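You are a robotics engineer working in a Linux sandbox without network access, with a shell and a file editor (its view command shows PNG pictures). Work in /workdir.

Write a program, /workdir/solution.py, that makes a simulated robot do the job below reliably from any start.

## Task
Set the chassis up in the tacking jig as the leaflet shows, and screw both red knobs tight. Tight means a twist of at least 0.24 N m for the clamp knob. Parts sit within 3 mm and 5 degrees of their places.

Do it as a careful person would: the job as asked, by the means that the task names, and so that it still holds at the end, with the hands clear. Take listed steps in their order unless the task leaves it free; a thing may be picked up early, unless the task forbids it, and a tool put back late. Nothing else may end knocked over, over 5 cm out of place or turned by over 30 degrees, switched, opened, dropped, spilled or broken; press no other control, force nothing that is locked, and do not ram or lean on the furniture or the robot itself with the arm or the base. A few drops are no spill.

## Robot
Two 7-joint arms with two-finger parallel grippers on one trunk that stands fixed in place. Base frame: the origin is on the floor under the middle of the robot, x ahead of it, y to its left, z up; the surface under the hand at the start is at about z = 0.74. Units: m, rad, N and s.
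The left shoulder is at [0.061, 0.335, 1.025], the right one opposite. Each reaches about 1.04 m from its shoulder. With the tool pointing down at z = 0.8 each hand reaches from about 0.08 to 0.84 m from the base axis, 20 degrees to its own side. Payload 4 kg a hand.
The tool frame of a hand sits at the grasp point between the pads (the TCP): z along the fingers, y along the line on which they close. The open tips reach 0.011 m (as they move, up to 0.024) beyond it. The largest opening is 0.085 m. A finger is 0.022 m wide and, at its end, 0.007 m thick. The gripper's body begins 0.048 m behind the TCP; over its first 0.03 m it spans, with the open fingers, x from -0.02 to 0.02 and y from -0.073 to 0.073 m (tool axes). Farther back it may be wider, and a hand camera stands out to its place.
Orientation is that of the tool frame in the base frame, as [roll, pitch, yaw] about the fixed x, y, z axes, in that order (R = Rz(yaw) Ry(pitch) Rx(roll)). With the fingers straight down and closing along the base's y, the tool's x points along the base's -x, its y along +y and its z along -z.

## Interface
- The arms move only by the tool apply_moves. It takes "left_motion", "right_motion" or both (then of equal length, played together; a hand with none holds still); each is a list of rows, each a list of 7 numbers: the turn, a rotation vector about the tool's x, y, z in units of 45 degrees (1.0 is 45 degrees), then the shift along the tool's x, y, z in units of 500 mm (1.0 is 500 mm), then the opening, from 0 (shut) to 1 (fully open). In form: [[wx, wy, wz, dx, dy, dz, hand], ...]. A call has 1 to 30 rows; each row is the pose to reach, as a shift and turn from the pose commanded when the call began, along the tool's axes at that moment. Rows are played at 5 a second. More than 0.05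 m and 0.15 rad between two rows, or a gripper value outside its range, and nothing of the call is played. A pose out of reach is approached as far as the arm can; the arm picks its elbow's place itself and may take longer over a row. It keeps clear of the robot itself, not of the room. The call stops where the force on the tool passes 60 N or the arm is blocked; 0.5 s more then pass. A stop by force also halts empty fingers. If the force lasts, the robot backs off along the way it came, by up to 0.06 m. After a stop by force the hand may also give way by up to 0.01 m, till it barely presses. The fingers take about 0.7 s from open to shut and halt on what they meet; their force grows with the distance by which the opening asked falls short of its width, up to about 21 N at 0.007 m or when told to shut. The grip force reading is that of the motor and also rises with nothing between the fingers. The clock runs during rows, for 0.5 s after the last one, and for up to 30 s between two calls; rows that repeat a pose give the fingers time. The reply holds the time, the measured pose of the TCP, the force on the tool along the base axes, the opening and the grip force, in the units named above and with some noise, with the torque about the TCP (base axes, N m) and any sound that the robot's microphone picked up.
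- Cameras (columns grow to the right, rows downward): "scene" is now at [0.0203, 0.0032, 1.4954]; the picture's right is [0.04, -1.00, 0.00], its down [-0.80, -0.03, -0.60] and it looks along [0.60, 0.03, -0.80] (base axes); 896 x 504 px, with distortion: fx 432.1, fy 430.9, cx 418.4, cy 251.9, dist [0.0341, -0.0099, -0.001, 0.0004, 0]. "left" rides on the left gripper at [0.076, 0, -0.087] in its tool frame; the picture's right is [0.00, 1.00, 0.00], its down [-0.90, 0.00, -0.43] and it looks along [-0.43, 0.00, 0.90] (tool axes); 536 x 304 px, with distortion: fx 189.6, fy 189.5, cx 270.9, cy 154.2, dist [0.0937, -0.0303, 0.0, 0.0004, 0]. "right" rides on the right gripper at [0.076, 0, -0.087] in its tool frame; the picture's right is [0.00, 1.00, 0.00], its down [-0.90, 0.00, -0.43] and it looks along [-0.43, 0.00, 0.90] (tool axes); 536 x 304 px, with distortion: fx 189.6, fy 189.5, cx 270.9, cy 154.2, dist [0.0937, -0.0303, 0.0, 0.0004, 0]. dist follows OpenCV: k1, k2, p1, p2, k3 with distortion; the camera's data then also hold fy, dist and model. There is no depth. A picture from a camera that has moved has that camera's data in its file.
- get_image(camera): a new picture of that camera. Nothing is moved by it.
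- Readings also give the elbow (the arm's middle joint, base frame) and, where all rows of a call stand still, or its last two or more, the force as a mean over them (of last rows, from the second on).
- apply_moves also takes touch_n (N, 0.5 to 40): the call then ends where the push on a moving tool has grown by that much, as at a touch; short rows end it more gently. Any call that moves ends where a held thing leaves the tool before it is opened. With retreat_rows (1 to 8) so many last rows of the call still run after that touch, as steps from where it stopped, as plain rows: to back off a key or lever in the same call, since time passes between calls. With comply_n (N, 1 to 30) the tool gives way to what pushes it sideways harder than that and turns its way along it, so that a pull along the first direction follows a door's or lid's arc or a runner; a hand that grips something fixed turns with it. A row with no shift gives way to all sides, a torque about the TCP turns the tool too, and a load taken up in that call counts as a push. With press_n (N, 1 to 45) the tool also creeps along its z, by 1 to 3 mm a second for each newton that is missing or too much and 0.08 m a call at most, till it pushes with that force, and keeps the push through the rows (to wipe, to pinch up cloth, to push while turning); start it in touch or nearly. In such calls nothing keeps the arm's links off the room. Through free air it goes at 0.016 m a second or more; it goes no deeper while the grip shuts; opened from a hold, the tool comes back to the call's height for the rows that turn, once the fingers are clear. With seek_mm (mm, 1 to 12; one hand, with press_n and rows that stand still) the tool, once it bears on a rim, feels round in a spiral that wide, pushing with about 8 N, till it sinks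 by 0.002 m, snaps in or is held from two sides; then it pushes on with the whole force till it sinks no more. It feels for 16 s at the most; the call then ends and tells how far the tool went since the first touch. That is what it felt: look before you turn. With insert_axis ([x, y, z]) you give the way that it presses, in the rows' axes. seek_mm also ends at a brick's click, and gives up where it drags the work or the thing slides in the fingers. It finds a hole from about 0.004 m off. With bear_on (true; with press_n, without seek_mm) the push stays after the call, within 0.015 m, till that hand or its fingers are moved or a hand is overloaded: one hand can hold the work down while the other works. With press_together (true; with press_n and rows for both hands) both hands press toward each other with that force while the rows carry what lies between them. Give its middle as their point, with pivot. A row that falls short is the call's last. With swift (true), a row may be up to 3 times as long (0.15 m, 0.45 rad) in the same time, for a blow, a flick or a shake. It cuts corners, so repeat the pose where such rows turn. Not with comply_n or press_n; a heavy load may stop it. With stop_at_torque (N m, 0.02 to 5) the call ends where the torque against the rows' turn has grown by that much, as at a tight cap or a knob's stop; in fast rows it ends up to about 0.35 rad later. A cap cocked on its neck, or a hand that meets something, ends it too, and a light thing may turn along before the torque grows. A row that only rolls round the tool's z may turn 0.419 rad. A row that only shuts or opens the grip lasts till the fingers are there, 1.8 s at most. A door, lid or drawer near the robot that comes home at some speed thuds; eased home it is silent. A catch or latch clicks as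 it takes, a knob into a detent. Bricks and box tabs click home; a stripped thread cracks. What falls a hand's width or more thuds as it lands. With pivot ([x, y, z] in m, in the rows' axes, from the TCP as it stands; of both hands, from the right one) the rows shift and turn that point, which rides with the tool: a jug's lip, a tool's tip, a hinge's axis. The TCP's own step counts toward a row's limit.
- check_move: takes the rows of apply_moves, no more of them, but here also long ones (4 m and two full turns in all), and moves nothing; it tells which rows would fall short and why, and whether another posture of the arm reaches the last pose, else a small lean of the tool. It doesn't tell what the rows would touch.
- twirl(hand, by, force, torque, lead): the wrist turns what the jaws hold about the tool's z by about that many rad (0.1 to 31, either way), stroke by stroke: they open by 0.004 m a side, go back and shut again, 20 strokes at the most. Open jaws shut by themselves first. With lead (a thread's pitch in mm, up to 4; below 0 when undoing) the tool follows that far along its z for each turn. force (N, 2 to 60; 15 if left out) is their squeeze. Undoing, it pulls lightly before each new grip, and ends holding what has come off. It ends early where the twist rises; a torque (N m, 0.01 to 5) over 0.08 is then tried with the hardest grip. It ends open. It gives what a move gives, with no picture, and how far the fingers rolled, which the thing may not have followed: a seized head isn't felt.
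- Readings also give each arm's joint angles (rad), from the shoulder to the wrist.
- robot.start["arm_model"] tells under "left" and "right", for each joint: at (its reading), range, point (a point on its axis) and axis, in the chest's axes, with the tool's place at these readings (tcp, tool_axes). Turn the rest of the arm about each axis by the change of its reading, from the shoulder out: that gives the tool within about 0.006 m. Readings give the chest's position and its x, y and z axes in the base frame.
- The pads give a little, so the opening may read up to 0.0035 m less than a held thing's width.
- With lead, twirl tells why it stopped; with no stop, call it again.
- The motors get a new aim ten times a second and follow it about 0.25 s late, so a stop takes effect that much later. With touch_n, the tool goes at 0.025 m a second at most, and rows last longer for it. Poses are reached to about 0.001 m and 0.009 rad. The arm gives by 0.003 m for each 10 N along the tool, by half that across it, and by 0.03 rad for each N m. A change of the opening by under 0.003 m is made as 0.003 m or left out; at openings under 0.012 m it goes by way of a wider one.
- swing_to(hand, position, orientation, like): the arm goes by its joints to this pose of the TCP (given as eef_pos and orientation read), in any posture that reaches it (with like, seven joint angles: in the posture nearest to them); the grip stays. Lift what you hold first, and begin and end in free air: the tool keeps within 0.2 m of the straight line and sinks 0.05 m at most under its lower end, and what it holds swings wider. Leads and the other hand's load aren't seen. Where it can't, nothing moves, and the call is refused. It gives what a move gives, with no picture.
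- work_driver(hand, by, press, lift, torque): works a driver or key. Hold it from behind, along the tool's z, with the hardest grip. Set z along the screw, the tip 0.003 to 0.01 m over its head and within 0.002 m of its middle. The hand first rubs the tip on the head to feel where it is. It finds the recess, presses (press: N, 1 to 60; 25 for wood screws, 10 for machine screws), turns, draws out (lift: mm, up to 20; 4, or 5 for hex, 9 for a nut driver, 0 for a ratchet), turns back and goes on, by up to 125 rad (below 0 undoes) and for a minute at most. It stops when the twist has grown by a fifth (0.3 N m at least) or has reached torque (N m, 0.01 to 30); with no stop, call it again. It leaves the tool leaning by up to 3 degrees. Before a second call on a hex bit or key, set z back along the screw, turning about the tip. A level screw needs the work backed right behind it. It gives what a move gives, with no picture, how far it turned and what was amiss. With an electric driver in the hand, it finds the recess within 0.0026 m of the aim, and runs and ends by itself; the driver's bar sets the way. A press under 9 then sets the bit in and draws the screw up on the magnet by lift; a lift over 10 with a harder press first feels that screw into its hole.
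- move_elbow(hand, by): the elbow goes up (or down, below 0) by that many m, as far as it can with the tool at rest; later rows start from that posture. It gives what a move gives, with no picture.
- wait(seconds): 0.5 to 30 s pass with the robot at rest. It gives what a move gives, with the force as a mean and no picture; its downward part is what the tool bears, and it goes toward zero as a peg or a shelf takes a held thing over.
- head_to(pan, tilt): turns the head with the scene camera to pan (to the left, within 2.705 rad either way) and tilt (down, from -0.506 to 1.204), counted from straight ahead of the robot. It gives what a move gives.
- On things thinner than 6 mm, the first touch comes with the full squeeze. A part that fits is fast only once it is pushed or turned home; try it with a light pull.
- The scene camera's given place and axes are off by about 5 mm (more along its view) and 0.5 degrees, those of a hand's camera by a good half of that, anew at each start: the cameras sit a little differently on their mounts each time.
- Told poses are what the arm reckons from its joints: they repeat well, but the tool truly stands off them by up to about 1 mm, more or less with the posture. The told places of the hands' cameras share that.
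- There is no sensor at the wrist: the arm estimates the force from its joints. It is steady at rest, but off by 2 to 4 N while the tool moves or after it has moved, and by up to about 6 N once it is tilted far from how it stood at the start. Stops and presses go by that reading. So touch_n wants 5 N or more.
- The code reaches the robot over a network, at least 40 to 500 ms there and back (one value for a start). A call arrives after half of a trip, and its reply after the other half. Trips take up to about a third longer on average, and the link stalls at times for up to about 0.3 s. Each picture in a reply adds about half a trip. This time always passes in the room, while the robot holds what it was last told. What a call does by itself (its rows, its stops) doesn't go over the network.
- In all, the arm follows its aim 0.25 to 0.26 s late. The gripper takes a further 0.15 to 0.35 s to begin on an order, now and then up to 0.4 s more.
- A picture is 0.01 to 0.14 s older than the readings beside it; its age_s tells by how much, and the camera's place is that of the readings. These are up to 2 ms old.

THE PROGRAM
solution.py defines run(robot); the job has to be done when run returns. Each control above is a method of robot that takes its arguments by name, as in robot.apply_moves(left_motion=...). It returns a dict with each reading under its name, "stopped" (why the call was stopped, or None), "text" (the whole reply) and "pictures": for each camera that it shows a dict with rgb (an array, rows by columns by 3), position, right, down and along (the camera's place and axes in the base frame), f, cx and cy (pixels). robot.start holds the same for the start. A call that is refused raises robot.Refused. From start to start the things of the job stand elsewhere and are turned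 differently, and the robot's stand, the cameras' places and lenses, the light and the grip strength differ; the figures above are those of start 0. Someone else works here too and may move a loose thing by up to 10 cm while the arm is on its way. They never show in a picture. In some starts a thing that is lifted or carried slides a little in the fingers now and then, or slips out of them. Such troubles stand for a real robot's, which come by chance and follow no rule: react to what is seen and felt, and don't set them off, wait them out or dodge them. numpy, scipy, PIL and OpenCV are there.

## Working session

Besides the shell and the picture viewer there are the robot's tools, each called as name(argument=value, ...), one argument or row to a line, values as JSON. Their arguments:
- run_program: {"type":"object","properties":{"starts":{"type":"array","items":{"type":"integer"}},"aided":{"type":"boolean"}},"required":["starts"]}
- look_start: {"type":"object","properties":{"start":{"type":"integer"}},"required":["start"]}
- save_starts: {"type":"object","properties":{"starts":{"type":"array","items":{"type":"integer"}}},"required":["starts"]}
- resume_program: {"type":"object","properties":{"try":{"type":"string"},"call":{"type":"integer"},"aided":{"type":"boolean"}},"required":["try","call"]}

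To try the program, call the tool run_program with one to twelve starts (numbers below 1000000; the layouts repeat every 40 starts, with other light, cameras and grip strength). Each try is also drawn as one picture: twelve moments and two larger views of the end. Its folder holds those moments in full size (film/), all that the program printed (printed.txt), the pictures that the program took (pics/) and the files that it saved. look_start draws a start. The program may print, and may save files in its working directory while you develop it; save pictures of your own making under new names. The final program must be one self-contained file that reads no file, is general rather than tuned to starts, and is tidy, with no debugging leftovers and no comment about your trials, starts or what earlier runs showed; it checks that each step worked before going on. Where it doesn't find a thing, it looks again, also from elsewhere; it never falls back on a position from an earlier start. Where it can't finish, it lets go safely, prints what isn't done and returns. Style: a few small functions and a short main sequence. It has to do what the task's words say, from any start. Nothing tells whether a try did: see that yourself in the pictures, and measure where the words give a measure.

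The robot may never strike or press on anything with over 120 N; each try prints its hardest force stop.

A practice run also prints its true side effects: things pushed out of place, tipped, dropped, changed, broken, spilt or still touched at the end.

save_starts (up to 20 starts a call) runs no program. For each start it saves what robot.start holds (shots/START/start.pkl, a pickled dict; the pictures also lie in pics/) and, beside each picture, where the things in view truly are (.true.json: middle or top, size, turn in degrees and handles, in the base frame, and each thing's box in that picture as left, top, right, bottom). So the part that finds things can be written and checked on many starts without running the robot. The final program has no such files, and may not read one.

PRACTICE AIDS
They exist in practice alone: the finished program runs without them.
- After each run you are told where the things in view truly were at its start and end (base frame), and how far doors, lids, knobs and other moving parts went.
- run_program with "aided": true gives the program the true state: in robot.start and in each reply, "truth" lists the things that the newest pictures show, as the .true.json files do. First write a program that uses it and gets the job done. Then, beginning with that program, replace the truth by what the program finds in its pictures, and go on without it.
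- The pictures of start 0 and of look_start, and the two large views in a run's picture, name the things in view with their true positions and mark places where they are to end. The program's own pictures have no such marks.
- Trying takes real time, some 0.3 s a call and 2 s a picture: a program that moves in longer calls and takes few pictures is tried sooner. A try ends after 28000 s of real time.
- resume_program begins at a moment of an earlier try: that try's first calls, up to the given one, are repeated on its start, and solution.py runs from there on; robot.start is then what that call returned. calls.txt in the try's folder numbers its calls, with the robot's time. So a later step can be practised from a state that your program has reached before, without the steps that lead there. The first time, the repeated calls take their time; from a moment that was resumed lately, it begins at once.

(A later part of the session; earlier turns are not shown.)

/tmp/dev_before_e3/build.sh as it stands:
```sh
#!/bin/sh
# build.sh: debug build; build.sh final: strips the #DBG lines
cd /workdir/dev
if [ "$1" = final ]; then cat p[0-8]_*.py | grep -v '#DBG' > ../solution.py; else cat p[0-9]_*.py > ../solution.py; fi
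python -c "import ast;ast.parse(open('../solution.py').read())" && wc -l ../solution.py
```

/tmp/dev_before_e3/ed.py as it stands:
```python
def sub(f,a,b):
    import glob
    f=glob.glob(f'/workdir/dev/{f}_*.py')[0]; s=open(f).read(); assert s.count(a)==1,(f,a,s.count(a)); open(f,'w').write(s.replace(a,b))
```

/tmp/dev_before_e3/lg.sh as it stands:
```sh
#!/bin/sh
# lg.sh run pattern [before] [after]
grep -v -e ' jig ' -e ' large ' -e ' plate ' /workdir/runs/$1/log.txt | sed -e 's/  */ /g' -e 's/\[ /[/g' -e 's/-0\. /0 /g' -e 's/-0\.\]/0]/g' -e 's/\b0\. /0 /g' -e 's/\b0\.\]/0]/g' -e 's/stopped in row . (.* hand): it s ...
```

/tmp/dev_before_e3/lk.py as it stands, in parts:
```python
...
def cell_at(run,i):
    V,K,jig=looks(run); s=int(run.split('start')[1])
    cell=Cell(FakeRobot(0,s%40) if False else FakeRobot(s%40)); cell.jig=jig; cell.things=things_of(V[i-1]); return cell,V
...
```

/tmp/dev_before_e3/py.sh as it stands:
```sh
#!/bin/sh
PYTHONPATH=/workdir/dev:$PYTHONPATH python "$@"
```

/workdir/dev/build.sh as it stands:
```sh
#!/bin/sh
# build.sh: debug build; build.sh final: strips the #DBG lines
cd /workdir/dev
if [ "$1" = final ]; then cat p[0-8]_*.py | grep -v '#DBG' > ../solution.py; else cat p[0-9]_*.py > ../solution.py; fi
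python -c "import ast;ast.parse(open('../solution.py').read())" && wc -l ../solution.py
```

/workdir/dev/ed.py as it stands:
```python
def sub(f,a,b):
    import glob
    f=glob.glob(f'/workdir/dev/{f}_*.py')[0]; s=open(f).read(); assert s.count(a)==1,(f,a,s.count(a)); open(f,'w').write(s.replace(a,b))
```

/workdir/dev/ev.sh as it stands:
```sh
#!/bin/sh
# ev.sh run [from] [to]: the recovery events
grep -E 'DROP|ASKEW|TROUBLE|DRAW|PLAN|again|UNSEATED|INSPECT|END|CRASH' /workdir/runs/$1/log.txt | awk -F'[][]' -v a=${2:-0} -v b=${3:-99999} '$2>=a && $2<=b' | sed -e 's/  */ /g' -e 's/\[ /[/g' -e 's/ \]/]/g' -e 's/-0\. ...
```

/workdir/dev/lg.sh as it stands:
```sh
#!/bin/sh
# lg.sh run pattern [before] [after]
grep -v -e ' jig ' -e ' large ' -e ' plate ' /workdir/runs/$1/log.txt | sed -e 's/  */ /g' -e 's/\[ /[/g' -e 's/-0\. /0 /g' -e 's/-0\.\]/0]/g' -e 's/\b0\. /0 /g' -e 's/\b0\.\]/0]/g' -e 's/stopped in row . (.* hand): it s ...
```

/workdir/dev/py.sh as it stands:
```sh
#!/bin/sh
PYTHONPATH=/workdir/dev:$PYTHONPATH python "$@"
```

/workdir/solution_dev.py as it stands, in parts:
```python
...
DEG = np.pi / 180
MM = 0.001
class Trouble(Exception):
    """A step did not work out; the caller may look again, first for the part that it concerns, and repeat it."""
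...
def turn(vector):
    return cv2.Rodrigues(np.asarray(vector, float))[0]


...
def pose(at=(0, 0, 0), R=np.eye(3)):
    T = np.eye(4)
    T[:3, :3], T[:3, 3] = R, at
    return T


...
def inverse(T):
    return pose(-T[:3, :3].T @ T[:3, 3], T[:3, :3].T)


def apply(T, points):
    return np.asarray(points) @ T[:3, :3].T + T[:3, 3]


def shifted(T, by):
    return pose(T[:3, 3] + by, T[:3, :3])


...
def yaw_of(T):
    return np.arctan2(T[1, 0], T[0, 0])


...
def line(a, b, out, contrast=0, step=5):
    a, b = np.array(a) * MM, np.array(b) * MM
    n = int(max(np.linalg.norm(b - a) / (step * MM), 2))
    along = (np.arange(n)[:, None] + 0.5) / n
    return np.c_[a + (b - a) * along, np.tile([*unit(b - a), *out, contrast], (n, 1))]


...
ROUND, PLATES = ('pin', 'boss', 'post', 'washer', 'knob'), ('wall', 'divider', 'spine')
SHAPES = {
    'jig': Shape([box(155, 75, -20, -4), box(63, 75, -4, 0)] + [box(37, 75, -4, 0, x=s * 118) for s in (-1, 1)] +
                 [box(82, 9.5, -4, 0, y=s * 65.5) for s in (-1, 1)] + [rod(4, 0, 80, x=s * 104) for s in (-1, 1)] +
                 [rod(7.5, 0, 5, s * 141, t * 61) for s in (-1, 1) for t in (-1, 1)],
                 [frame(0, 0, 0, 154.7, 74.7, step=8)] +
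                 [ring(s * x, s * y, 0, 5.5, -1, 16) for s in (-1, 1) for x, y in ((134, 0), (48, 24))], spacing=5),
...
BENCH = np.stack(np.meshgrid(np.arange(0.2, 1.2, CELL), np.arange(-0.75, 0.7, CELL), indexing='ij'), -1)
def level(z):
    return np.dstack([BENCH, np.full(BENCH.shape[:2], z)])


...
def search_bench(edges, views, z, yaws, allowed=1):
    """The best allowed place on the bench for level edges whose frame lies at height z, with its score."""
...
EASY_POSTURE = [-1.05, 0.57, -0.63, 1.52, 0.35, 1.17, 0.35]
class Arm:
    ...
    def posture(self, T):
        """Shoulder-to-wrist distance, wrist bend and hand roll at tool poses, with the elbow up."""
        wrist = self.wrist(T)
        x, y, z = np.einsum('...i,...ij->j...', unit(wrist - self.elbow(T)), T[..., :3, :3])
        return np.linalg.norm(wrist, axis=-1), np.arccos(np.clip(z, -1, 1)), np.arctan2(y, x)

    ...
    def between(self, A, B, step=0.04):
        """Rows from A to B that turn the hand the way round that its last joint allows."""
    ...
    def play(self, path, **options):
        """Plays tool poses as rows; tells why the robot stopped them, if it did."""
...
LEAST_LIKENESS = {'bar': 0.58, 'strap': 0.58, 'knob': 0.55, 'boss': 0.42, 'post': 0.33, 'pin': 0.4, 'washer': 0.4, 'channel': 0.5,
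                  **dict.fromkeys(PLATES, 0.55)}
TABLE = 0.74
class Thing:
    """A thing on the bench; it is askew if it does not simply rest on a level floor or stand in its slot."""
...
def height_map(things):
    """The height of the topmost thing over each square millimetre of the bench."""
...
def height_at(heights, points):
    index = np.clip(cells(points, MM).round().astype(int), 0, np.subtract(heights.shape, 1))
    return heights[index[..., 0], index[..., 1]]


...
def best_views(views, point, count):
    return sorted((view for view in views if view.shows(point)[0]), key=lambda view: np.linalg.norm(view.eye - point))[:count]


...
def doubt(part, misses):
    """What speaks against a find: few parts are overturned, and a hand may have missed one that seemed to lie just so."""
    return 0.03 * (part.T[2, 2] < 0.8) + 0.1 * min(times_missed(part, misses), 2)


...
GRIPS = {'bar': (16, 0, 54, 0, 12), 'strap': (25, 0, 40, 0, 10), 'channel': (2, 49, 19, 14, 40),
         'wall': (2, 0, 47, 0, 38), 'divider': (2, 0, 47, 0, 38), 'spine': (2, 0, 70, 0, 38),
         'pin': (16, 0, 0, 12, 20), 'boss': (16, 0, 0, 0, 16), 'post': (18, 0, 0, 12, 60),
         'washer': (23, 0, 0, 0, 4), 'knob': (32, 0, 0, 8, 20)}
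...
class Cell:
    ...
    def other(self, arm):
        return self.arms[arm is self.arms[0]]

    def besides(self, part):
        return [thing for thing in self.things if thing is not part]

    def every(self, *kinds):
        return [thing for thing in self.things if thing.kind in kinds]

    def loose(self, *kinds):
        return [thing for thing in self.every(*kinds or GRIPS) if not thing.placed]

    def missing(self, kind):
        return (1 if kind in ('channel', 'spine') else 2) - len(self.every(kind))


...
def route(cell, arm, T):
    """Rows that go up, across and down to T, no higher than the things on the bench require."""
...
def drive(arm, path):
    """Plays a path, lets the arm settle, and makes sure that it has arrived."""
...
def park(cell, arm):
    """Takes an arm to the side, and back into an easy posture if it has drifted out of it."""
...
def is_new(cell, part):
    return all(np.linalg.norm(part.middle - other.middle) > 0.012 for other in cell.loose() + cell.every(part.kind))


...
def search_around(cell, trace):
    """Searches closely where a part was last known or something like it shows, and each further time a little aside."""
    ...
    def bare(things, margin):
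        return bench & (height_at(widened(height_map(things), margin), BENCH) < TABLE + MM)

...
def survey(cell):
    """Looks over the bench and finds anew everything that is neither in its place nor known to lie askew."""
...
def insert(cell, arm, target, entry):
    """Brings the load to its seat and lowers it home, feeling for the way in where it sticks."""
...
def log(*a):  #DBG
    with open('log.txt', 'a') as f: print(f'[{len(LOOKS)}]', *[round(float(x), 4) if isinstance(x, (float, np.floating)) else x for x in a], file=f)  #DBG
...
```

View /workdir/v/a.png

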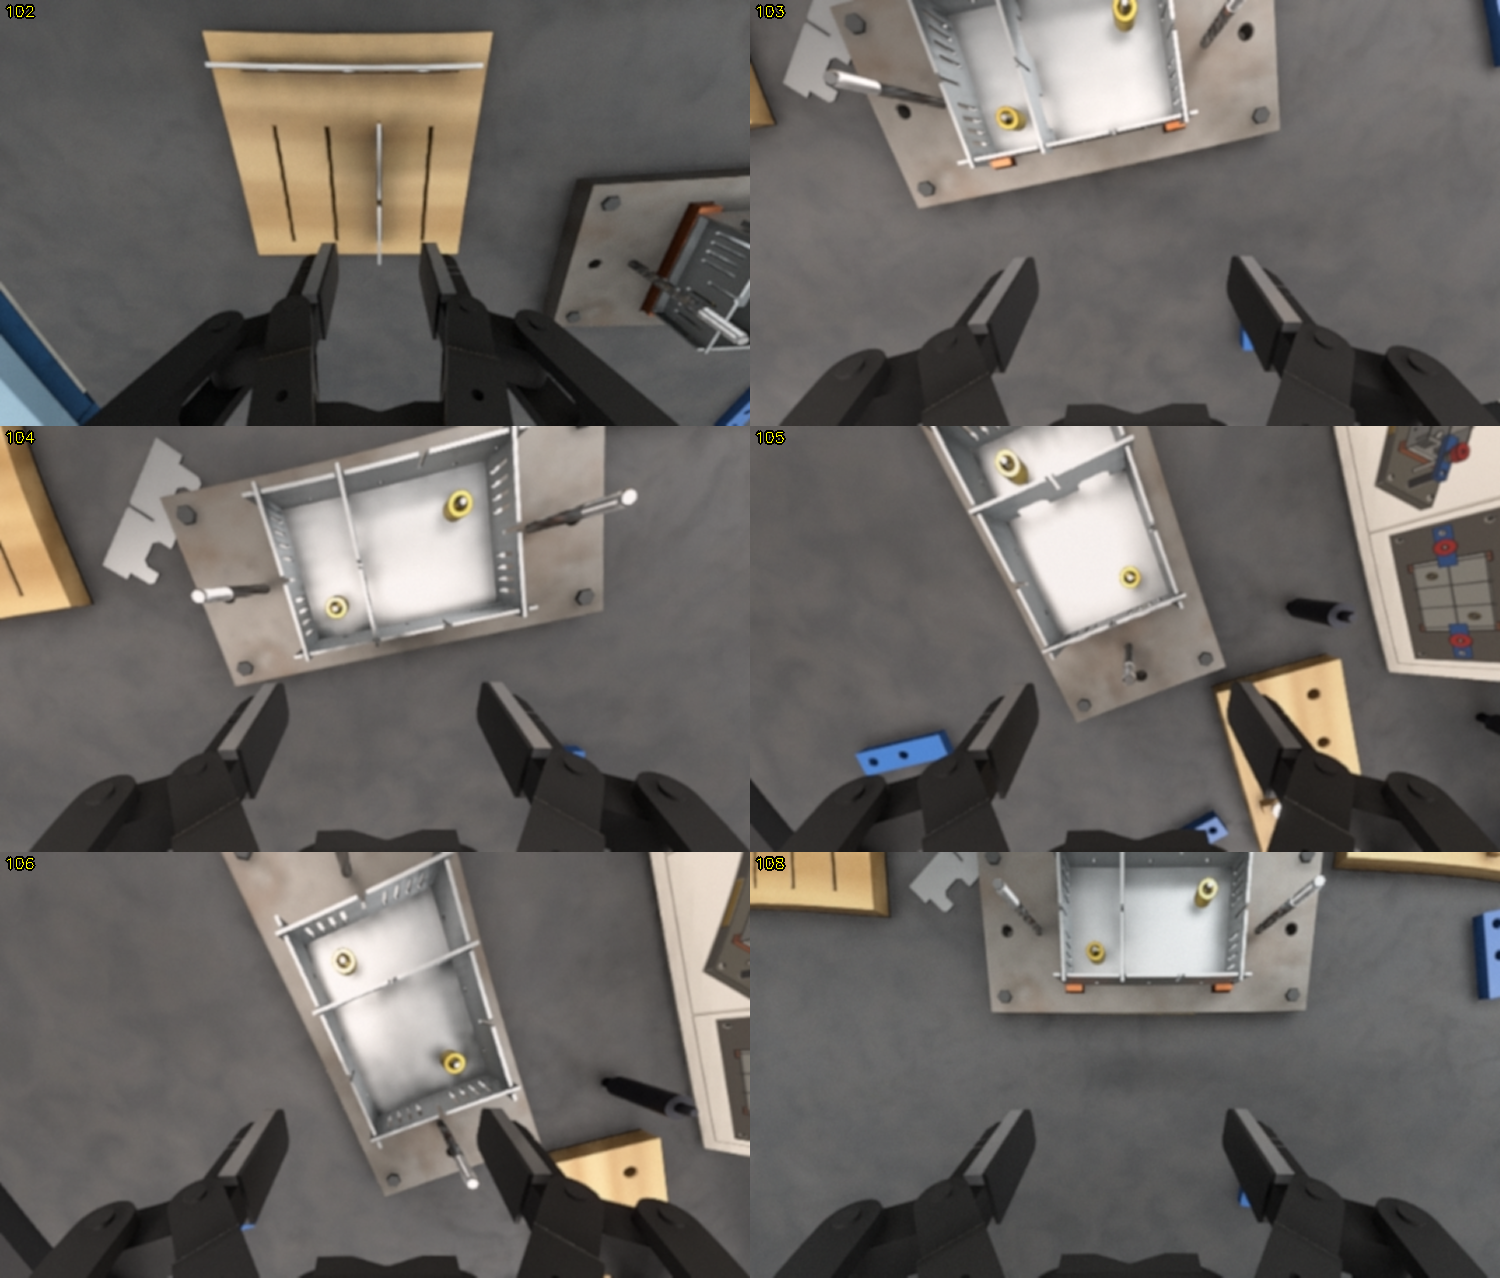

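```bash
cd /workdir/dev; for s in 51 52 53; do echo == $s; ./ev.sh 030_start$s | grep -B1 -A5 TROUBLE; done; grep -B2 -A2 ' 94[0-9]\.[0-9] s' ../runs/030_start56/calls.txt; for r in ../runs/01[368]_*; do grep -H -A3 'slipped' $r/log.txt | cut -c1-190; done 2>/dev/null | grep -v large | head -50
```

```text
== 51
[66] PLAN wall left 3.09 lean [15. 15.] head 0 [-12. 0 19.] swing 0 from [0.67 0.4 0.77] to [0.62 0.12 0.77] seat 526.4
[68] TROUBLE the wall slipped
[72] ASKEW wall 0.76 [620.69 139.65 785.24] [-0.16 0.23 0.96] True tr [621.11 122.46 769.55] 
[74] again wall 0.58 [0.11 0.6 1.96] tilt 16 2 
[74] PLAN wall left 4.51 lean [-6.38 -15.] head -168 [-16. 0 19.] swing 0 from [0.62 0.14 0.79] to [0.62 0.12 0.77] seat 607.1
[76] INSPECT 0.91 [0.02 -0.12 -2.44][0 5.1 -0.2] 
[80] again wall 1.0 [0.26 0.24 0.23] tilt 0 2 
== 52
[32] PLAN bar right 1.38 lean [4. 4.] head -19 [28. 0 6.5] swing 0 from [0.47 -0.32 0.75] to [0.67 0.08 0.76] seat 253.6
[32] TROUBLE the bar slipped
[36] ASKEW bar 0.88 [470.82 -315.2 746.14] [0 -0.05 -1.] False tr [481.03 -297.42 740.] 
[38] again bar 0.9 [-0.89 0.19 -0.29] tilt 0 2 
[38] PLAN bar left 1.49 lean [7.5 7.5] head -19 [24. 0 6.5] swing 0 from [0.47 -0.32 0.75] to [0.67 0.08 0.76] seat 328.5
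[42] again pin 0.64 [-0.23 0.02 -0.01] tilt 0 2 
[42] PLAN pin left 1.08 lean [15. 15.] head -15 [3.86 -1.04 16.5] swing 0 from [0.82 0.17 0.76] to [0.65 0.2 0.75] seat 400.5
--
[130] again knob 0.03 [3.23 20.38 3.15] tilt 47 2 
[130] TROUBLE the knob is no longer where it was 1201.1 1191.0
[148] again knob 0.89 [-0.76 -0.35 0.39] tilt 0 2 
[148] PLAN knob left 0.03 lean [0 0] head -45 [0 0 7.5] swing 0 from [0.58 -0.09 0.75] to [0.67 0.25 0.82] seat 1295.8
[154] again knob 0.88 [-0.81 -0.15 -0.02] tilt 0 2 
[154] PLAN knob left 0.03 lean [0 0] head -60 [0 0 7.5] swing 0 from [0.42 -0.19 0.75] to [0.67 0.04 0.82] seat 1571.9
[156] seek [-0.72 0.77 -12.] [-1.5 1.7 1.9] stopped in row 3 (left hand): it sank and bears again, or is held from two sides; the commanded pose is now the measured one
== 53
[50] PLAN channel left 0.1 lean [0 0] head 5 [0 -49. 15.] swing 0 from [0.37 0.31 0.76] to [0.62 0.05 0.77] seat 415.8
[50] TROUBLE the channel slipped
[54] ASKEW channel 0.77 [368.68 306.1 760.2] [0 -0.01 1.] True tr [367.35 307.58 740.] 
[56] again channel 0.8 [-0.35 -0.1 -0.3] tilt 0 2 
[56] PLAN channel left 0.06 lean [0.06 0] head 5 [0 -49. 15.] swing 0 from [0.37 0.31 0.76] to [0.36 -0.11 0.74] stop 461.6
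[58] again channel 0.93 [-0.18 -0.49 -0.12] tilt 0 2 
[58] PLAN channel left 0.1 lean [0 0] head -45 [0 49. 15.] swing 0 from [0.36 -0.11 0.76] to [0.62 0.05 0.77] seat 488.0
377 937.0 s apply_moves
378 939.1 s apply_moves
379 942.8 s apply_moves
380 944.1 s apply_moves
381 945.9 s apply_moves
382 951.1 s apply_moves
383 956.8 s apply_moves
../runs/013_start3/log.txt:[28] TROUBLE the bar slipped out of the fingers
../runs/016_start2/log.txt:[28] TROUBLE the bar slipped out of the fingers 101.4 179.3
../runs/016_start2/log.txt-[28] redrive left [-1.89  0.24 -1.97] [ 0.33  0.5  -0.74  1.79  0.64  0.94 -1.36]
--
../runs/016_start2/log.txt:[79] TROUBLE the pin slipped out of the fingers 536.8 430.3
../runs/016_start7/log.txt:[47] TROUBLE the bar slipped out of the fingers 102.3 319.5
../runs/016_start9/log.txt:[188] TROUBLE the washer slipped out of the fingers 1097.0 1183.3
../runs/016_start9/log.txt-[188] redrive left [-2.18  0.35  0.84] [-0.37  0.37 -1.1   2.08  0.64  0.81 -1.1 ]
../runs/018_start2/log.txt:[34] TROUBLE the bar slipped out of the fingers 283.9 197.3
--
../runs/018_start2/log.txt:[102] TROUBLE the spine slipped out of the fingers 864.7 649.0
../runs/018_start2/log.txt-[110] redrive right [-2.25  0.07 -1.7 ] [ 0.16  0.36 -0.57  1.93  0.46  0.8  -0.98]
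../runs/018_start22/log.txt:[114] TROUBLE the strap slipped out of the fingers 1199.3 1173.7
--
../runs/018_start22/log.txt:[236] TROUBLE the knob slipped out of the fingers 2270.7 2238.5
--
../runs/018_start22/log.txt:[292] TROUBLE the knob slipped out of the fingers 2456.9 2538.2
../runs/018_start22/log.txt-[292] END 2559 cpu 341
```

```bash
cd /workdir/dev; sed -n '368,384p' ../runs/030_start56/calls.txt; ls ../runs/030_start56/pics | head -5; ls ../runs/030_start56/film; for r in 016_start2 016_start9 018_start2 018_start22; do echo == $r; grep -E -B4 -A14 'slipped' ../runs/$r/log.txt | grep -E 'PLAN|slipped|small (pin|washer|strap|knob)|ASKEW' | cut -c1-200; done
```

```text
368 918.8 s apply_moves
369 921.6 s apply_moves
370 923.0 s apply_moves
371 928.0 s apply_moves
372 928.1 s get_image
373 930.5 s apply_moves
374 930.6 s get_image
375 933.8 s apply_moves
376 935.8 s apply_moves
377 937.0 s apply_moves
378 939.1 s apply_moves
379 942.8 s apply_moves
380 944.1 s apply_moves
381 945.9 s apply_moves
382 951.1 s apply_moves
383 956.8 s apply_moves
384 957.6 s apply_moves
000_left.json
000_left.png
000_right.json
000_right.png
000_scene.json
00_0s.png
01_50s.png
02_101s.png
03_181s.png
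04_357s.png
05_575s.png
06_884s.png
07_1174s.png
08_1465s.png
09_1718s.png
10_2146s.png
11_2645s.png
== 016_start2
[28] PLAN bar right 1.38 lean [22.5 22.5] head 61 -45 [-5.43  0.   28.27] swing 0 from [0.79 0.   0.75] to [ 0.38 -0.07  0.74] stop 165.8
[28] TROUBLE the bar slipped out of the fingers 101.4 179.3
[44] small strap 0.91 [ 0.64 -0.42  0.74] 0; 0.90 [ 0.63 -0.27  0.74] 0; 0.35 [ 1.05 -0.52  0.75] 13;
[44] small knob 0.90 [ 0.48 -0.2   0.75] 0; 0.88 [ 0.87 -0.32  0.75] 0;
[79] PLAN pin left 0.34 lean [-0.  0.] head -45 -90 [ 0.   -0.   39.15] swing 0 from [ 0.54 -0.15  0.76] to [0.65 0.05 0.75] seat 522.4
[79] TROUBLE the pin slipped out of the fingers 536.8 430.3
[95] small strap 0.91 [ 0.64 -0.42  0.74] 0; 0.90 [ 0.63 -0.27  0.74] 0;
[95] small knob 0.90 [ 0.48 -0.2   0.75] 0; 0.89 [ 0.87 -0.31  0.75] 0;
[99] small pin 0.71 [ 0.81 -0.44  0.76] 0; 0.42 [ 0.57 -0.13  0.75] 90; 0.32 [ 0.67 -0.11  0.78] 0;
== 016_start9
[188] PLAN washer right 0.01 lean [-0.  0.] head 0 30 [-0.    0.   22.88] swing 0 from [ 0.7  -0.29  0.77] to [ 0.62 -0.    0.82] seat 1170.8
[188] TROUBLE the washer slipped out of the fingers 1097.0 1183.3
[204] small knob 0.90 [ 0.54 -0.11  0.75] 0; 0.89 [ 0.46 -0.35  0.75] 0;
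[204] small washer 0.41 [0.68 0.24 0.76] 0; 0.41 [0.62 0.07 0.77] 0; 0.38 [0.56 0.24 0.76] 0;
== 018_start2
[34] PLAN bar left 1.32 lean [7.5 7.5] head -45 [24.   0.   6.5] swing 0 from [ 0.38 -0.07  0.75] to [ 0.67 -0.07  0.76] seat 268.9
[34] TROUBLE the bar slipped out of the fingers 283.9 197.3
[50] small strap 0.91 [ 0.64 -0.42  0.75] 0; 0.90 [ 0.63 -0.27  0.75] 0; 0.45 [ 1.04 -0.52  0.74] 0;
[50] small knob 0.90 [ 0.48 -0.2   0.75] 0; 0.87 [ 0.87 -0.32  0.75] 0;
[50] small pin 0.71 [ 0.81 -0.44  0.76] 0; 0.70 [ 0.54 -0.15  0.76] 0; 0.38 [0.53 0.17 0.76] 5;
[102] PLAN spine left 0.21 lean [-0.  0.] head -73 [ 0.  0. 13.] swing 0 from [0.75 0.34 0.77] to [ 0.67 -0.    0.77] seat 850.8
[102] TROUBLE the spine slipped out of the fingers 864.7 649.0
[118] small strap 0.91 [ 0.64 -0.42  0.75] 0; 0.90 [ 0.63 -0.27  0.75] 0; 0.54 [ 1.01 -0.49  0.83] 0;
[118] small knob 0.90 [ 0.87 -0.32  0.75] 0; 0.85 [ 0.48 -0.2   0.75] 0;
[118] small washer 0.70 [ 0.75 -0.38  0.77] 0; 0.66 [ 0.75 -0.33  0.77] 0; 0.39 [0.72 0.02 0.77] 0;
== 018_start22
[114] PLAN strap left 1.41 lean [15. 15.] head -68 [ 0.  -0.   4.5] swing 0 from [ 0.67 -0.18  0.74] to [0.72 0.2  0.81] seat 1185.2
[114] TROUBLE the strap slipped out of the fingers 1199.3 1173.7
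[130] small strap 0.91 [ 0.54 -0.21  0.74] 0; 0.72 [ 0.67 -0.16  0.75] 90;
[130] small knob 0.90 [ 0.78 -0.39  0.75] 0; 0.84 [ 0.46 -0.    0.75] 0;
[130] small washer 0.68 [ 0.77 -0.21  0.77] 0; 0.68 [ 0.78 -0.26  0.77] 0; 0.44 [0.78 0.24 0.77] 20;
[132] PLAN strap right 2.43 lean [-0. -0.] head 63 [-0.   5.5  5. ] swing 0 from [ 0.67 -0.16  0.75] to [0.48 0.1  0.75] stop 1291.0
[236] TROUBLE the knob slipped out of the fingers 2270.7 2238.5
[252] small knob 0.34 [0.74 0.02 0.78] 50;
[270] small knob 0.50 [0.72 0.2  0.85] 166;
[292] TROUBLE the knob slipped out of the fingers 2456.9 2538.2
```

```bash
cd /workdir/dev; cat > t32.py <<'EOF'
from lk import *
def flat_edges(kind):
    s=SHAPES[kind]; r=s.radius/MM
    return np.vstack([s.face, line((-r,38,0),(r,38,0),Y)])
def go(run,a,b,kind):
    cell,V=cell_at(run,b+1); views=V[a-1:b]
    right, ahead, _ = np.moveaxis(apply(inverse(cell.jig), level(TABLE)), -1, 0)
    bench = (abs(right - 0.03) < 0.62) & (-0.37 < ahead) & (ahead < 0.41)
    H=height_at(height_map(cell.things),BENCH)
    for z in (0.002,0.012,0.022):
        t0=time.time(); s,T=search_bench(flat_edges(kind),views,TABLE+z,range(0,360,5),bench&(H<TABLE+0.025))
        print(run,kind,z,round(s,2),apply(T,(0,0.019,0)),round(yaw_of(T)/DEG),round(time.time()-t0,1))
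go('030_start56',107,122,'divider')
go('030_start56',107,122,'wall')
go('030_start56',107,122,'spine')
EOF
./py.sh t32.py; for r in ../runs/019* ../runs/020*; do echo $r; grep -E 'DROP|large leaflet|ASKEW (wall|divider|spine)' $r/log.txt | cut -c1-130 | grep -A3 -E 'DROP.*(wall|divider|spine)' | head -12; done
```

```text
030_start56 divider 0.002 0.55 [0.687 0.13  0.742] -45 2.4
030_start56 divider 0.012 0.38 [0.684 0.127 0.752] -45 1.6
030_start56 divider 0.022 0.27 [ 0.688 -0.385  0.762] 85 1.6
030_start56 wall 0.002 0.28 [0.771 0.368 0.742] 175 2.4
030_start56 wall 0.012 0.3 [0.768 0.362 0.752] 175 1.6
030_start56 wall 0.022 0.3 [0.75  0.217 0.762] 5 1.6
030_start56 spine 0.002 0.23 [ 0.697 -0.306  0.742] 90 2.5
030_start56 spine 0.012 0.27 [0.712 0.22  0.752] -5 1.6
030_start56 spine 0.022 0.27 [0.709 0.217 0.762] -5 1.6
../runs/019_start10
[80] DROP wall mid.5 [684.45 190.78 874.43]
[96] large leaflet 0.56 [ 0.86 -0.01] -92
[104] ASKEW wall 0.74 [699.18 136.65 757.25] [-0.02  0.99 -0.13] trace [684.3 190.7 740. ] TRUE [-22.2  53.3   1.8] t0
[120] large leaflet 0.46 [ 0.86 -0.01] -92
../runs/019_start15
../runs/019_start18
../runs/019_start24
[76] DROP wall lift [718.53 358.7  767.98]
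[92] DROP divider mid.7 [594.93 136.3  862.13]
[108] large leaflet 0.48 [ 0.87 -0.05] -84
[112] ASKEW divider 0.9 [594.41 124.57 760.39] [ 0.36  0.93 -0.01] trace [595.15 136.32 759.9 ] TRUE [-0.4  0.4  0.6] t90
[143] DROP strap mid.7 [555.25  26.8  850.76]
../runs/019_start25
../runs/019_start26
../runs/020_start10
[372] DROP wall mid0.12 [699.36 307.48 873.89]
[376] ASKEW wall 0.88 [705.04 336.59 758.96] [-0.01  1.    0.  ] True trace [699.49 308.25 780.  ] TRUE [-1.  -0.6  0. ] t90
[380] ASKEW wall 0.88 [704.88 336.59 759.28] [-0.    1.    0.01] True trace [665.04 336.59 758.  ] TRUE [-0.9 -0.6 -0.3] t90
[384] ASKEW wall 0.89 [704.71 336.45 759.67] [ 0.  1. -0.] True trace [664.88 336.59 758.  ] TRUE [-0.7 -0.5 -0.7] t90
../runs/020_start15
../runs/020_start18
[72] DROP wall mid0.65 [640.4   91.76 874.11]
[76] ASKEW wall 0.83 [637.96 125.14 741.31] [ 0.  1. -0.] True trace [640.12  91.65 759.91] TRUE [ 1.  -1.1 -0.3] t90
[80] ASKEW wall 0.91 [606.4  144.63 741.36] [-0.  1. -0.] True trace [603.31 145.14 740.  ] TRUE [ 0.6 -1.6 -0.4] t90
[89] DROP wall mid0.09 [648.69 271.54 848.56]
[93] ASKEW wall 0.79 [635.68 270.52 773.8 ] [ 0.37 -0.    0.93] True trace [651.72 271.76 758.  ] TRUE [ 0.3 -1.5  0.2] t22
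[103] DROP divider mid0.17 [686.18 150.99 862.16]
[107] ASKEW divider 0.73 [698.57 153.82 758.65] [0.   0.03 1.  ] True trace [686.4  150.93 740.  ] TRUE [-9.6 -1.8  0.4] t0
[121] DROP divider mid0.14 [689.6  185.28 838.3 ]
[125] ASKEW divider 0.88 [692.39 160.42 741.61] [0.01 1.   0.02] True trace [689.67 185.57 758.  ] TRUE [ 0.6 -1.4 -0.6] t90
[129] ASKEW divider 0.88 [657.4  150.43 741.7 ] [0.   1.   0.01] True trace [653.75 150.06 740.  ] TRUE [ 0.6 -1.4 -0.7] t90
[135] ASKEW divider 0.88 [659.22 150.15 742.2 ] [0.   1.   0.02] True trace [657.47 150.3  740.  ] TRUE [ 0.8 -1.1 -1.2] t90
../runs/020_start25
[82] DROP wall mid0.48 [645.26 287.91 874.18]
[86] ASKEW wall 0.81 [641.99 288.35 758.32] [-0.   -0.03  1.  ] True trace [645.29 288.07 740.  ] TRUE [ 1.  -0.4  0.7] t0
[116] large leaflet 0.56 [0.82 0.11] -90
[128] ASKEW wall 0.56 [495.92  -3.49 767.62] [-0.01  0.31 -0.95] True trace [450.6  -12.23 740.  ] TRUE [119.1 119.5   3.4] t90
../runs/020_start26
../runs/020_start38
```

```bash
cd /workdir/dev; python - <<'EOF'
from ed import sub
# --- trail of a dropped part
sub('p4', """        self.kind, self.T, self.askew, self.placed, self.searches = kind, T, askew, False, 0
""", """        self.kind, self.T, self.askew, self.placed = kind, T, askew, False
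        self.trail, self.searches = [], 0
""")
sub('p3', """                part, self.load = self.load, None
                part.T = self.T @ self.hold
""", """                part, self.load = self.load, None  # the arm has gone on for some rows since
                passed = poses[:np.linalg.norm((poses - self.T)[:, :3, 3], axis=1).argmin()]
                part.T, part.trail = self.T @ self.hold, list(passed[-3::-3][:2] @ self.hold)
""")
sub('p7', '''    """Searches closely where a part was last known or something like it shows, and each further time a little aside."""
''', '''    """Searches closely around a trace, each further time a little aside; gives how convincing its find is, and the find."""
''')
sub('p7', """    if is_new(cell, part) and score - doubt(part, cell.misses) > max(LEAST_LIKENESS[kind], 0.46) + 0.2 * edge_on / trace.searches:
        cell.things.append(part)


def find_again(cell, part):
    \"\"\"Forgets where a part is and searches for it close by; tells whether it was found.\"\"\"
    cell.things, cell.traces = cell.besides(part), [part] + cell.traces
    search_around(cell, part)
    return not cell.missing(part.kind)
""", """    return score - doubt(part, cell.misses) - max(LEAST_LIKENESS[kind], 0.46) - 0.2 * edge_on / trace.searches, part


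def follow(cell, traces):
    \"\"\"Searches where parts were last known or something like them shows, and adds the best finds.\"\"\"
    finds = []
    for trace in traces:
        if sum(margin > 0.15 and part.kind == trace.kind for margin, part in finds) < cell.missing(trace.kind):
            with contextlib.suppress(Trouble):
                finds.append(search_around(cell, trace))
    for margin, part in sorted(finds, key=lambda find: -find[0]):
        if margin > 0 and cell.missing(part.kind) and is_new(cell, part):
            cell.things.append(part)


def distinct(traces, distance):
    kept = []
    for trace in traces:
        if all(np.linalg.norm((trace.middle - other.middle)[:2]) > distance for other in kept if other.kind == trace.kind):
            kept.append(trace)
    return kept


def find_again(cell, part):
    \"\"\"Forgets where a part is, and searches for it close by and back along its way; tells whether it was found.\"\"\"
    traces = distinct([Thing(part.kind, T) for T in part.trail[:1] + [part.T] + part.trail[1:]], 0.06)
    cell.things, cell.traces = cell.besides(part), traces + cell.traces
    follow(cell, traces)
    return not cell.missing(part.kind)


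def trace_flat_plate(cell, kind, views, allowed):
    half = SHAPES[kind].radius / MM
    outline = np.vstack([SHAPES[kind].face, line((-half, 38, 0), (half, 38, 0), Y)])
    score, T = max((search_bench(outline, views, TABLE + z, range(0, 360, 5), allowed) for z in (0.002, 0.012, 0.022)),
                   key=lambda found: found[0])
    log('flat', kind, round(score, 2), T[:3, 3])  #DBG
    if score > 0.34:
        cell.traces.insert(0, Thing(kind, T @ pose(R=turn(-90 * DEG * X))))
""")
sub('p7', """    screens = cell.every('leaflet', 'bin')
""", """    for kind in filter(cell.missing, PLATES):
        trace_flat_plate(cell, kind, views, bare(cell.every('leaflet', 'bin', *PLATES), 0.002))
    screens = cell.every('leaflet', 'bin')
""")
sub('p7', """    cell.traces = [trace for k, trace in enumerate(cell.traces) if cell.missing(trace.kind) and all(
        np.linalg.norm((trace.middle - other.middle)[:2]) > 0.02 for other in cell.things + cell.traces[:k] if other.kind == trace.kind)]
    for trace in cell.traces[:3]:
        if cell.missing(trace.kind):
            with contextlib.suppress(Trouble):
                search_around(cell, trace)
    if any(map(cell.missing, GRIPS)):
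""", """    known = cell.loose()
    cell.traces = [trace for trace in distinct(known + cell.traces, 0.02) if trace not in known and cell.missing(trace.kind)]
    follow(cell, sorted(cell.traces, key=lambda trace: trace.searches)[:3])
    if any(map(cell.missing, GRIPS)):
""")
# --- ways out of awkward postures
sub('p6', '''    """Rows that go up, across and down to T, no higher than the things on the bench require."""
''', '''    """Rows that go up, across and down to T, no higher than the things on the bench require; None if there are none."""
''')
sub('p6', """    raise Trouble('no free way for the arm')


def travel(cell, arm, T):
    \"\"\"Takes an arm to T with the other one out of its way; a wrist that has turned over is first set right at the side.\"\"\"
    if not cell.other(arm).parked:
        park(cell, cell.other(arm))
    for last_try in (False, True):
        if arm.joints[5] < 0:
            park(cell, arm)
        arm.parked = False
        try:
            return drive(arm, route(cell, arm, T))
""", """

def travel(cell, arm, T):
    \"\"\"Takes an arm to T with the other one out of its way; an awkward posture is first set right at the side.\"\"\"
    if not cell.other(arm).parked:
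        park(cell, cell.other(arm))
    for last_try in (False, True):
        path = arm.joints[5] >= 0 and route(cell, arm, T)
        if not path:
            log('AWKWARD', arm.side, arm.T[:3, 3], np.array(arm.posture(arm.T)), T[:3, 3], np.array(arm.posture(T)), arm.joints)  #DBG
            park(cell, arm)
            path = route(cell, arm, T)
        if not path:
            raise Trouble('no free way for the arm')
        arm.parked = False
        try:
            return drive(arm, path)
""")
sub('p6', """    stopped = arm.play(route(cell, arm, arm.home))
    if stopped:
        raise Trouble(f'the {arm.side} arm did not get to the side: {stopped}')
    if abs(arm.joints - EASY_POSTURE).max() > 0.7:
""", """    path, free_air = route(cell, arm, arm.home), shifted(arm.aim, Z * max(0.98 - arm.aim[2, 3], 0))
    stopped = arm.play(path or arm.between(arm.aim, free_air, 0.025))
    if stopped:
        raise Trouble(f'the {arm.side} arm did not get to the side: {stopped}')
    if not path or abs(arm.joints - EASY_POSTURE).max() > 0.7:
""")
sub('p8', """        if stopped and 'torque asked' in stopped:
            return
        upright = turn(np.cross(arm.T[:3, 2], home[:3, 2])) @ arm.T[:3, :3]  # the hand drifts from stroke to stroke
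        arm.play([pose(home[:3, 3], upright)] * 2)
""", """        arm.play(arm.between(arm.aim, home) + [home])  # the hand drifts from stroke to stroke
        if stopped and 'torque asked' in stopped:
            return
""")
EOF
./build.sh; grep -n "route(" p*.py; ./lg.sh 030_start52 'twirl|seek.*-12' | cut -c1-170;  ./lg.sh 030_start54 'twirl' | cut -c1-170
```

```text
1974 ../solution.py
p6_move.py:35:def route(cell, arm, T):
p6_move.py:61:        path = arm.joints[5] >= 0 and route(cell, arm, T)
p6_move.py:65:            path = route(cell, arm, T)
p6_move.py:94:    path, free_air = route(cell, arm, arm.home), shifted(arm.aim, Z * max(0.98 - arm.aim[2, 3], 0))
[150] twirl [0.7 0.1 5.81] 2.58 0.0472 None fingers rolled: 6.004 / strokes: 3
[150] twirl [-0.5 0.5 -0.19] 2.388 0.046 None fingers rolled: 6.004 / strokes: 3
[150] twirl [-0.6 0.6 -0.69] 2.152 0.046 None fingers rolled: 6.004 / strokes: 3
[150] twirl [-0.1 0.5 0.41] 1.909 0.046 None fingers rolled: 6.004 / strokes: 3
[150] twirl [0.2 0.8 -1.49] 1.658 0.0467 None fingers rolled: 6.004 / strokes: 3
[150] twirl [0.5 0.7 0.61] 1.4 0.0472 None fingers rolled: 6.004 / strokes: 3
[150] twirl [-0.1 0.7 -0.99] -0.169 0.0472 the twist at the wrist rose to the torque asked for fingers rolled: 2.251 / strokes: 4 / stopped: the twist at the wrist rose t
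--
[156] seek [-0.72 0.77 -12. ] [-1.5 1.7 1.9] SANK
[156] twirl [0.5 -0.4 4.8] -0.19 0.0472 None fingers rolled: 6.004 / strokes: 4
[156] twirl [0 0 -0.2] 2.494 0.0472 None fingers rolled: 6.004 / strokes: 3
[156] twirl [0.4 -0.1 -0.8] 2.236 0.0472 None fingers rolled: 6.004 / strokes: 3
[156] twirl [-0.3 -0.3 -1. ] 1.96 0.0472 None fingers rolled: 6.004 / strokes: 3
[156] twirl [0.1 -0.3 -0.7] 1.705 0.0472 None fingers rolled: 6.004 / strokes: 3
[156] twirl [0 -0.2 -0.9] 1.438 0.0472 None fingers rolled: 6.004 / strokes: 3
[156] twirl [0.1 -0.3 -0.7] -0.234 0.0472 the twist at the wrist rose to the torque asked for fingers rolled: 2.129 / strokes: 3 / stopped: the twist at the wrist rose to
[130] twirl [1.7 0.3 5.6] 2.564 0.0468 None fingers rolled: 6.004 / strokes: 4
[130] twirl [0.4 -0.2 -1. ] 2.323 0.0456 None fingers rolled: 6.004 / strokes: 3
[130] twirl [0.7 0.1 -1. ] 2.072 0.0456 None fingers rolled: 6.004 / strokes: 3
[130] twirl [0.5 0.1 -1.1] 1.824 0.0456 None fingers rolled: 6.004 / strokes: 3
[130] twirl [0.4 0 -0.4] 1.573 0.0456 None fingers rolled: 6.004 / strokes: 3
[130] twirl [0.5 0.9 -0.5] 1.318 0.0459 None fingers rolled: 6.004 / strokes: 3
[130] twirl [0.3 -0.3 0.4] -0.159 0.0468 the twist at the wrist rose to the torque asked for fingers rolled: 2.234 / strokes: 4 / stopped: the twist at the wrist rose to 
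--
[136] twirl [0.3 0.2 5.59] 0.246 0.0471 None fingers rolled: 6.004 / strokes: 4
[136] twirl [0 -0.2 -1.71] -2.457 0.0471 None fingers rolled: 6.004 / strokes: 3
[136] twirl [-0.1 0.5 -1.11] -2.18 0.0471 None fingers rolled: 6.004 / strokes: 3
[136] twirl [0 0 -0.61] -1.909 0.0471 None fingers rolled: 6.004 / strokes: 3
[136] twirl [0.1 -0.2 0.39] -1.639 0.0471 None fingers rolled: 6.004 / strokes: 3
[136] twirl [0.4 -0.1 -1.11] -1.37 0.0471 None fingers rolled: 6.004 / strokes: 3
[136] twirl [-0.2 -0.3 -1.01] 0.424 0.0471 the twist at the wrist rose to the torque asked for fingers rolled: 2.129 / strokes: 3 / stopped: the twist at the wrist rose t
```

```bash
cd /workdir/dev; timeout 500 ./py.sh smoke.py 5; cat > t33.py <<'EOF'
from lk import *
import h
h.log=lambda *a:print('   ',*a); h.keep=lambda *a:None; h.true=lambda p:''
cell,V=cell_at('030_start56',123)
cell.traces=[Thing('divider',pose((0.6086,-0.037,0.84)))]
cell.things=[t for t in cell.things]
seq=iter([V[106:122],V[122:138]])
h.sweep=lambda c:next(seq)
pts=[]
def cv(cell,arm,point,R,d):
    pts.append(point); return best_views(V[102:122],point,4)[len(pts)%2::2]
h.close_views=cv
survey(cell); print(pts); print([(t.kind,t.middle,t.askew) for t in cell.loose(*PLATES)])
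EOF
timeout 500 ./py.sh t33.py 2>&1 | grep -v -e small -e large
```

```text
5 The chassis is set up and both knobs are tight.
   sim 1063 calls 449 lead 0.027 cpu 64 stops 6
    plate wall [0.03, 0.09]
    plate divider [0.25, 0.39]
    plate spine [0.66]
    flat divider 0.55 [0.674 0.117 0.742]
    ASKEW divider 0.8 [687.072 129.362 740.127] [0.013 1.    0.001] True trace [687.435 130.435 740.   ] 
[array([0.672, 0.155, 0.734]), array([0.66 , 0.119, 0.734])]
[('spine', array([0.788, 0.285, 0.767]), False), ('divider', array([0.687, 0.129, 0.74 ]), True)]
```

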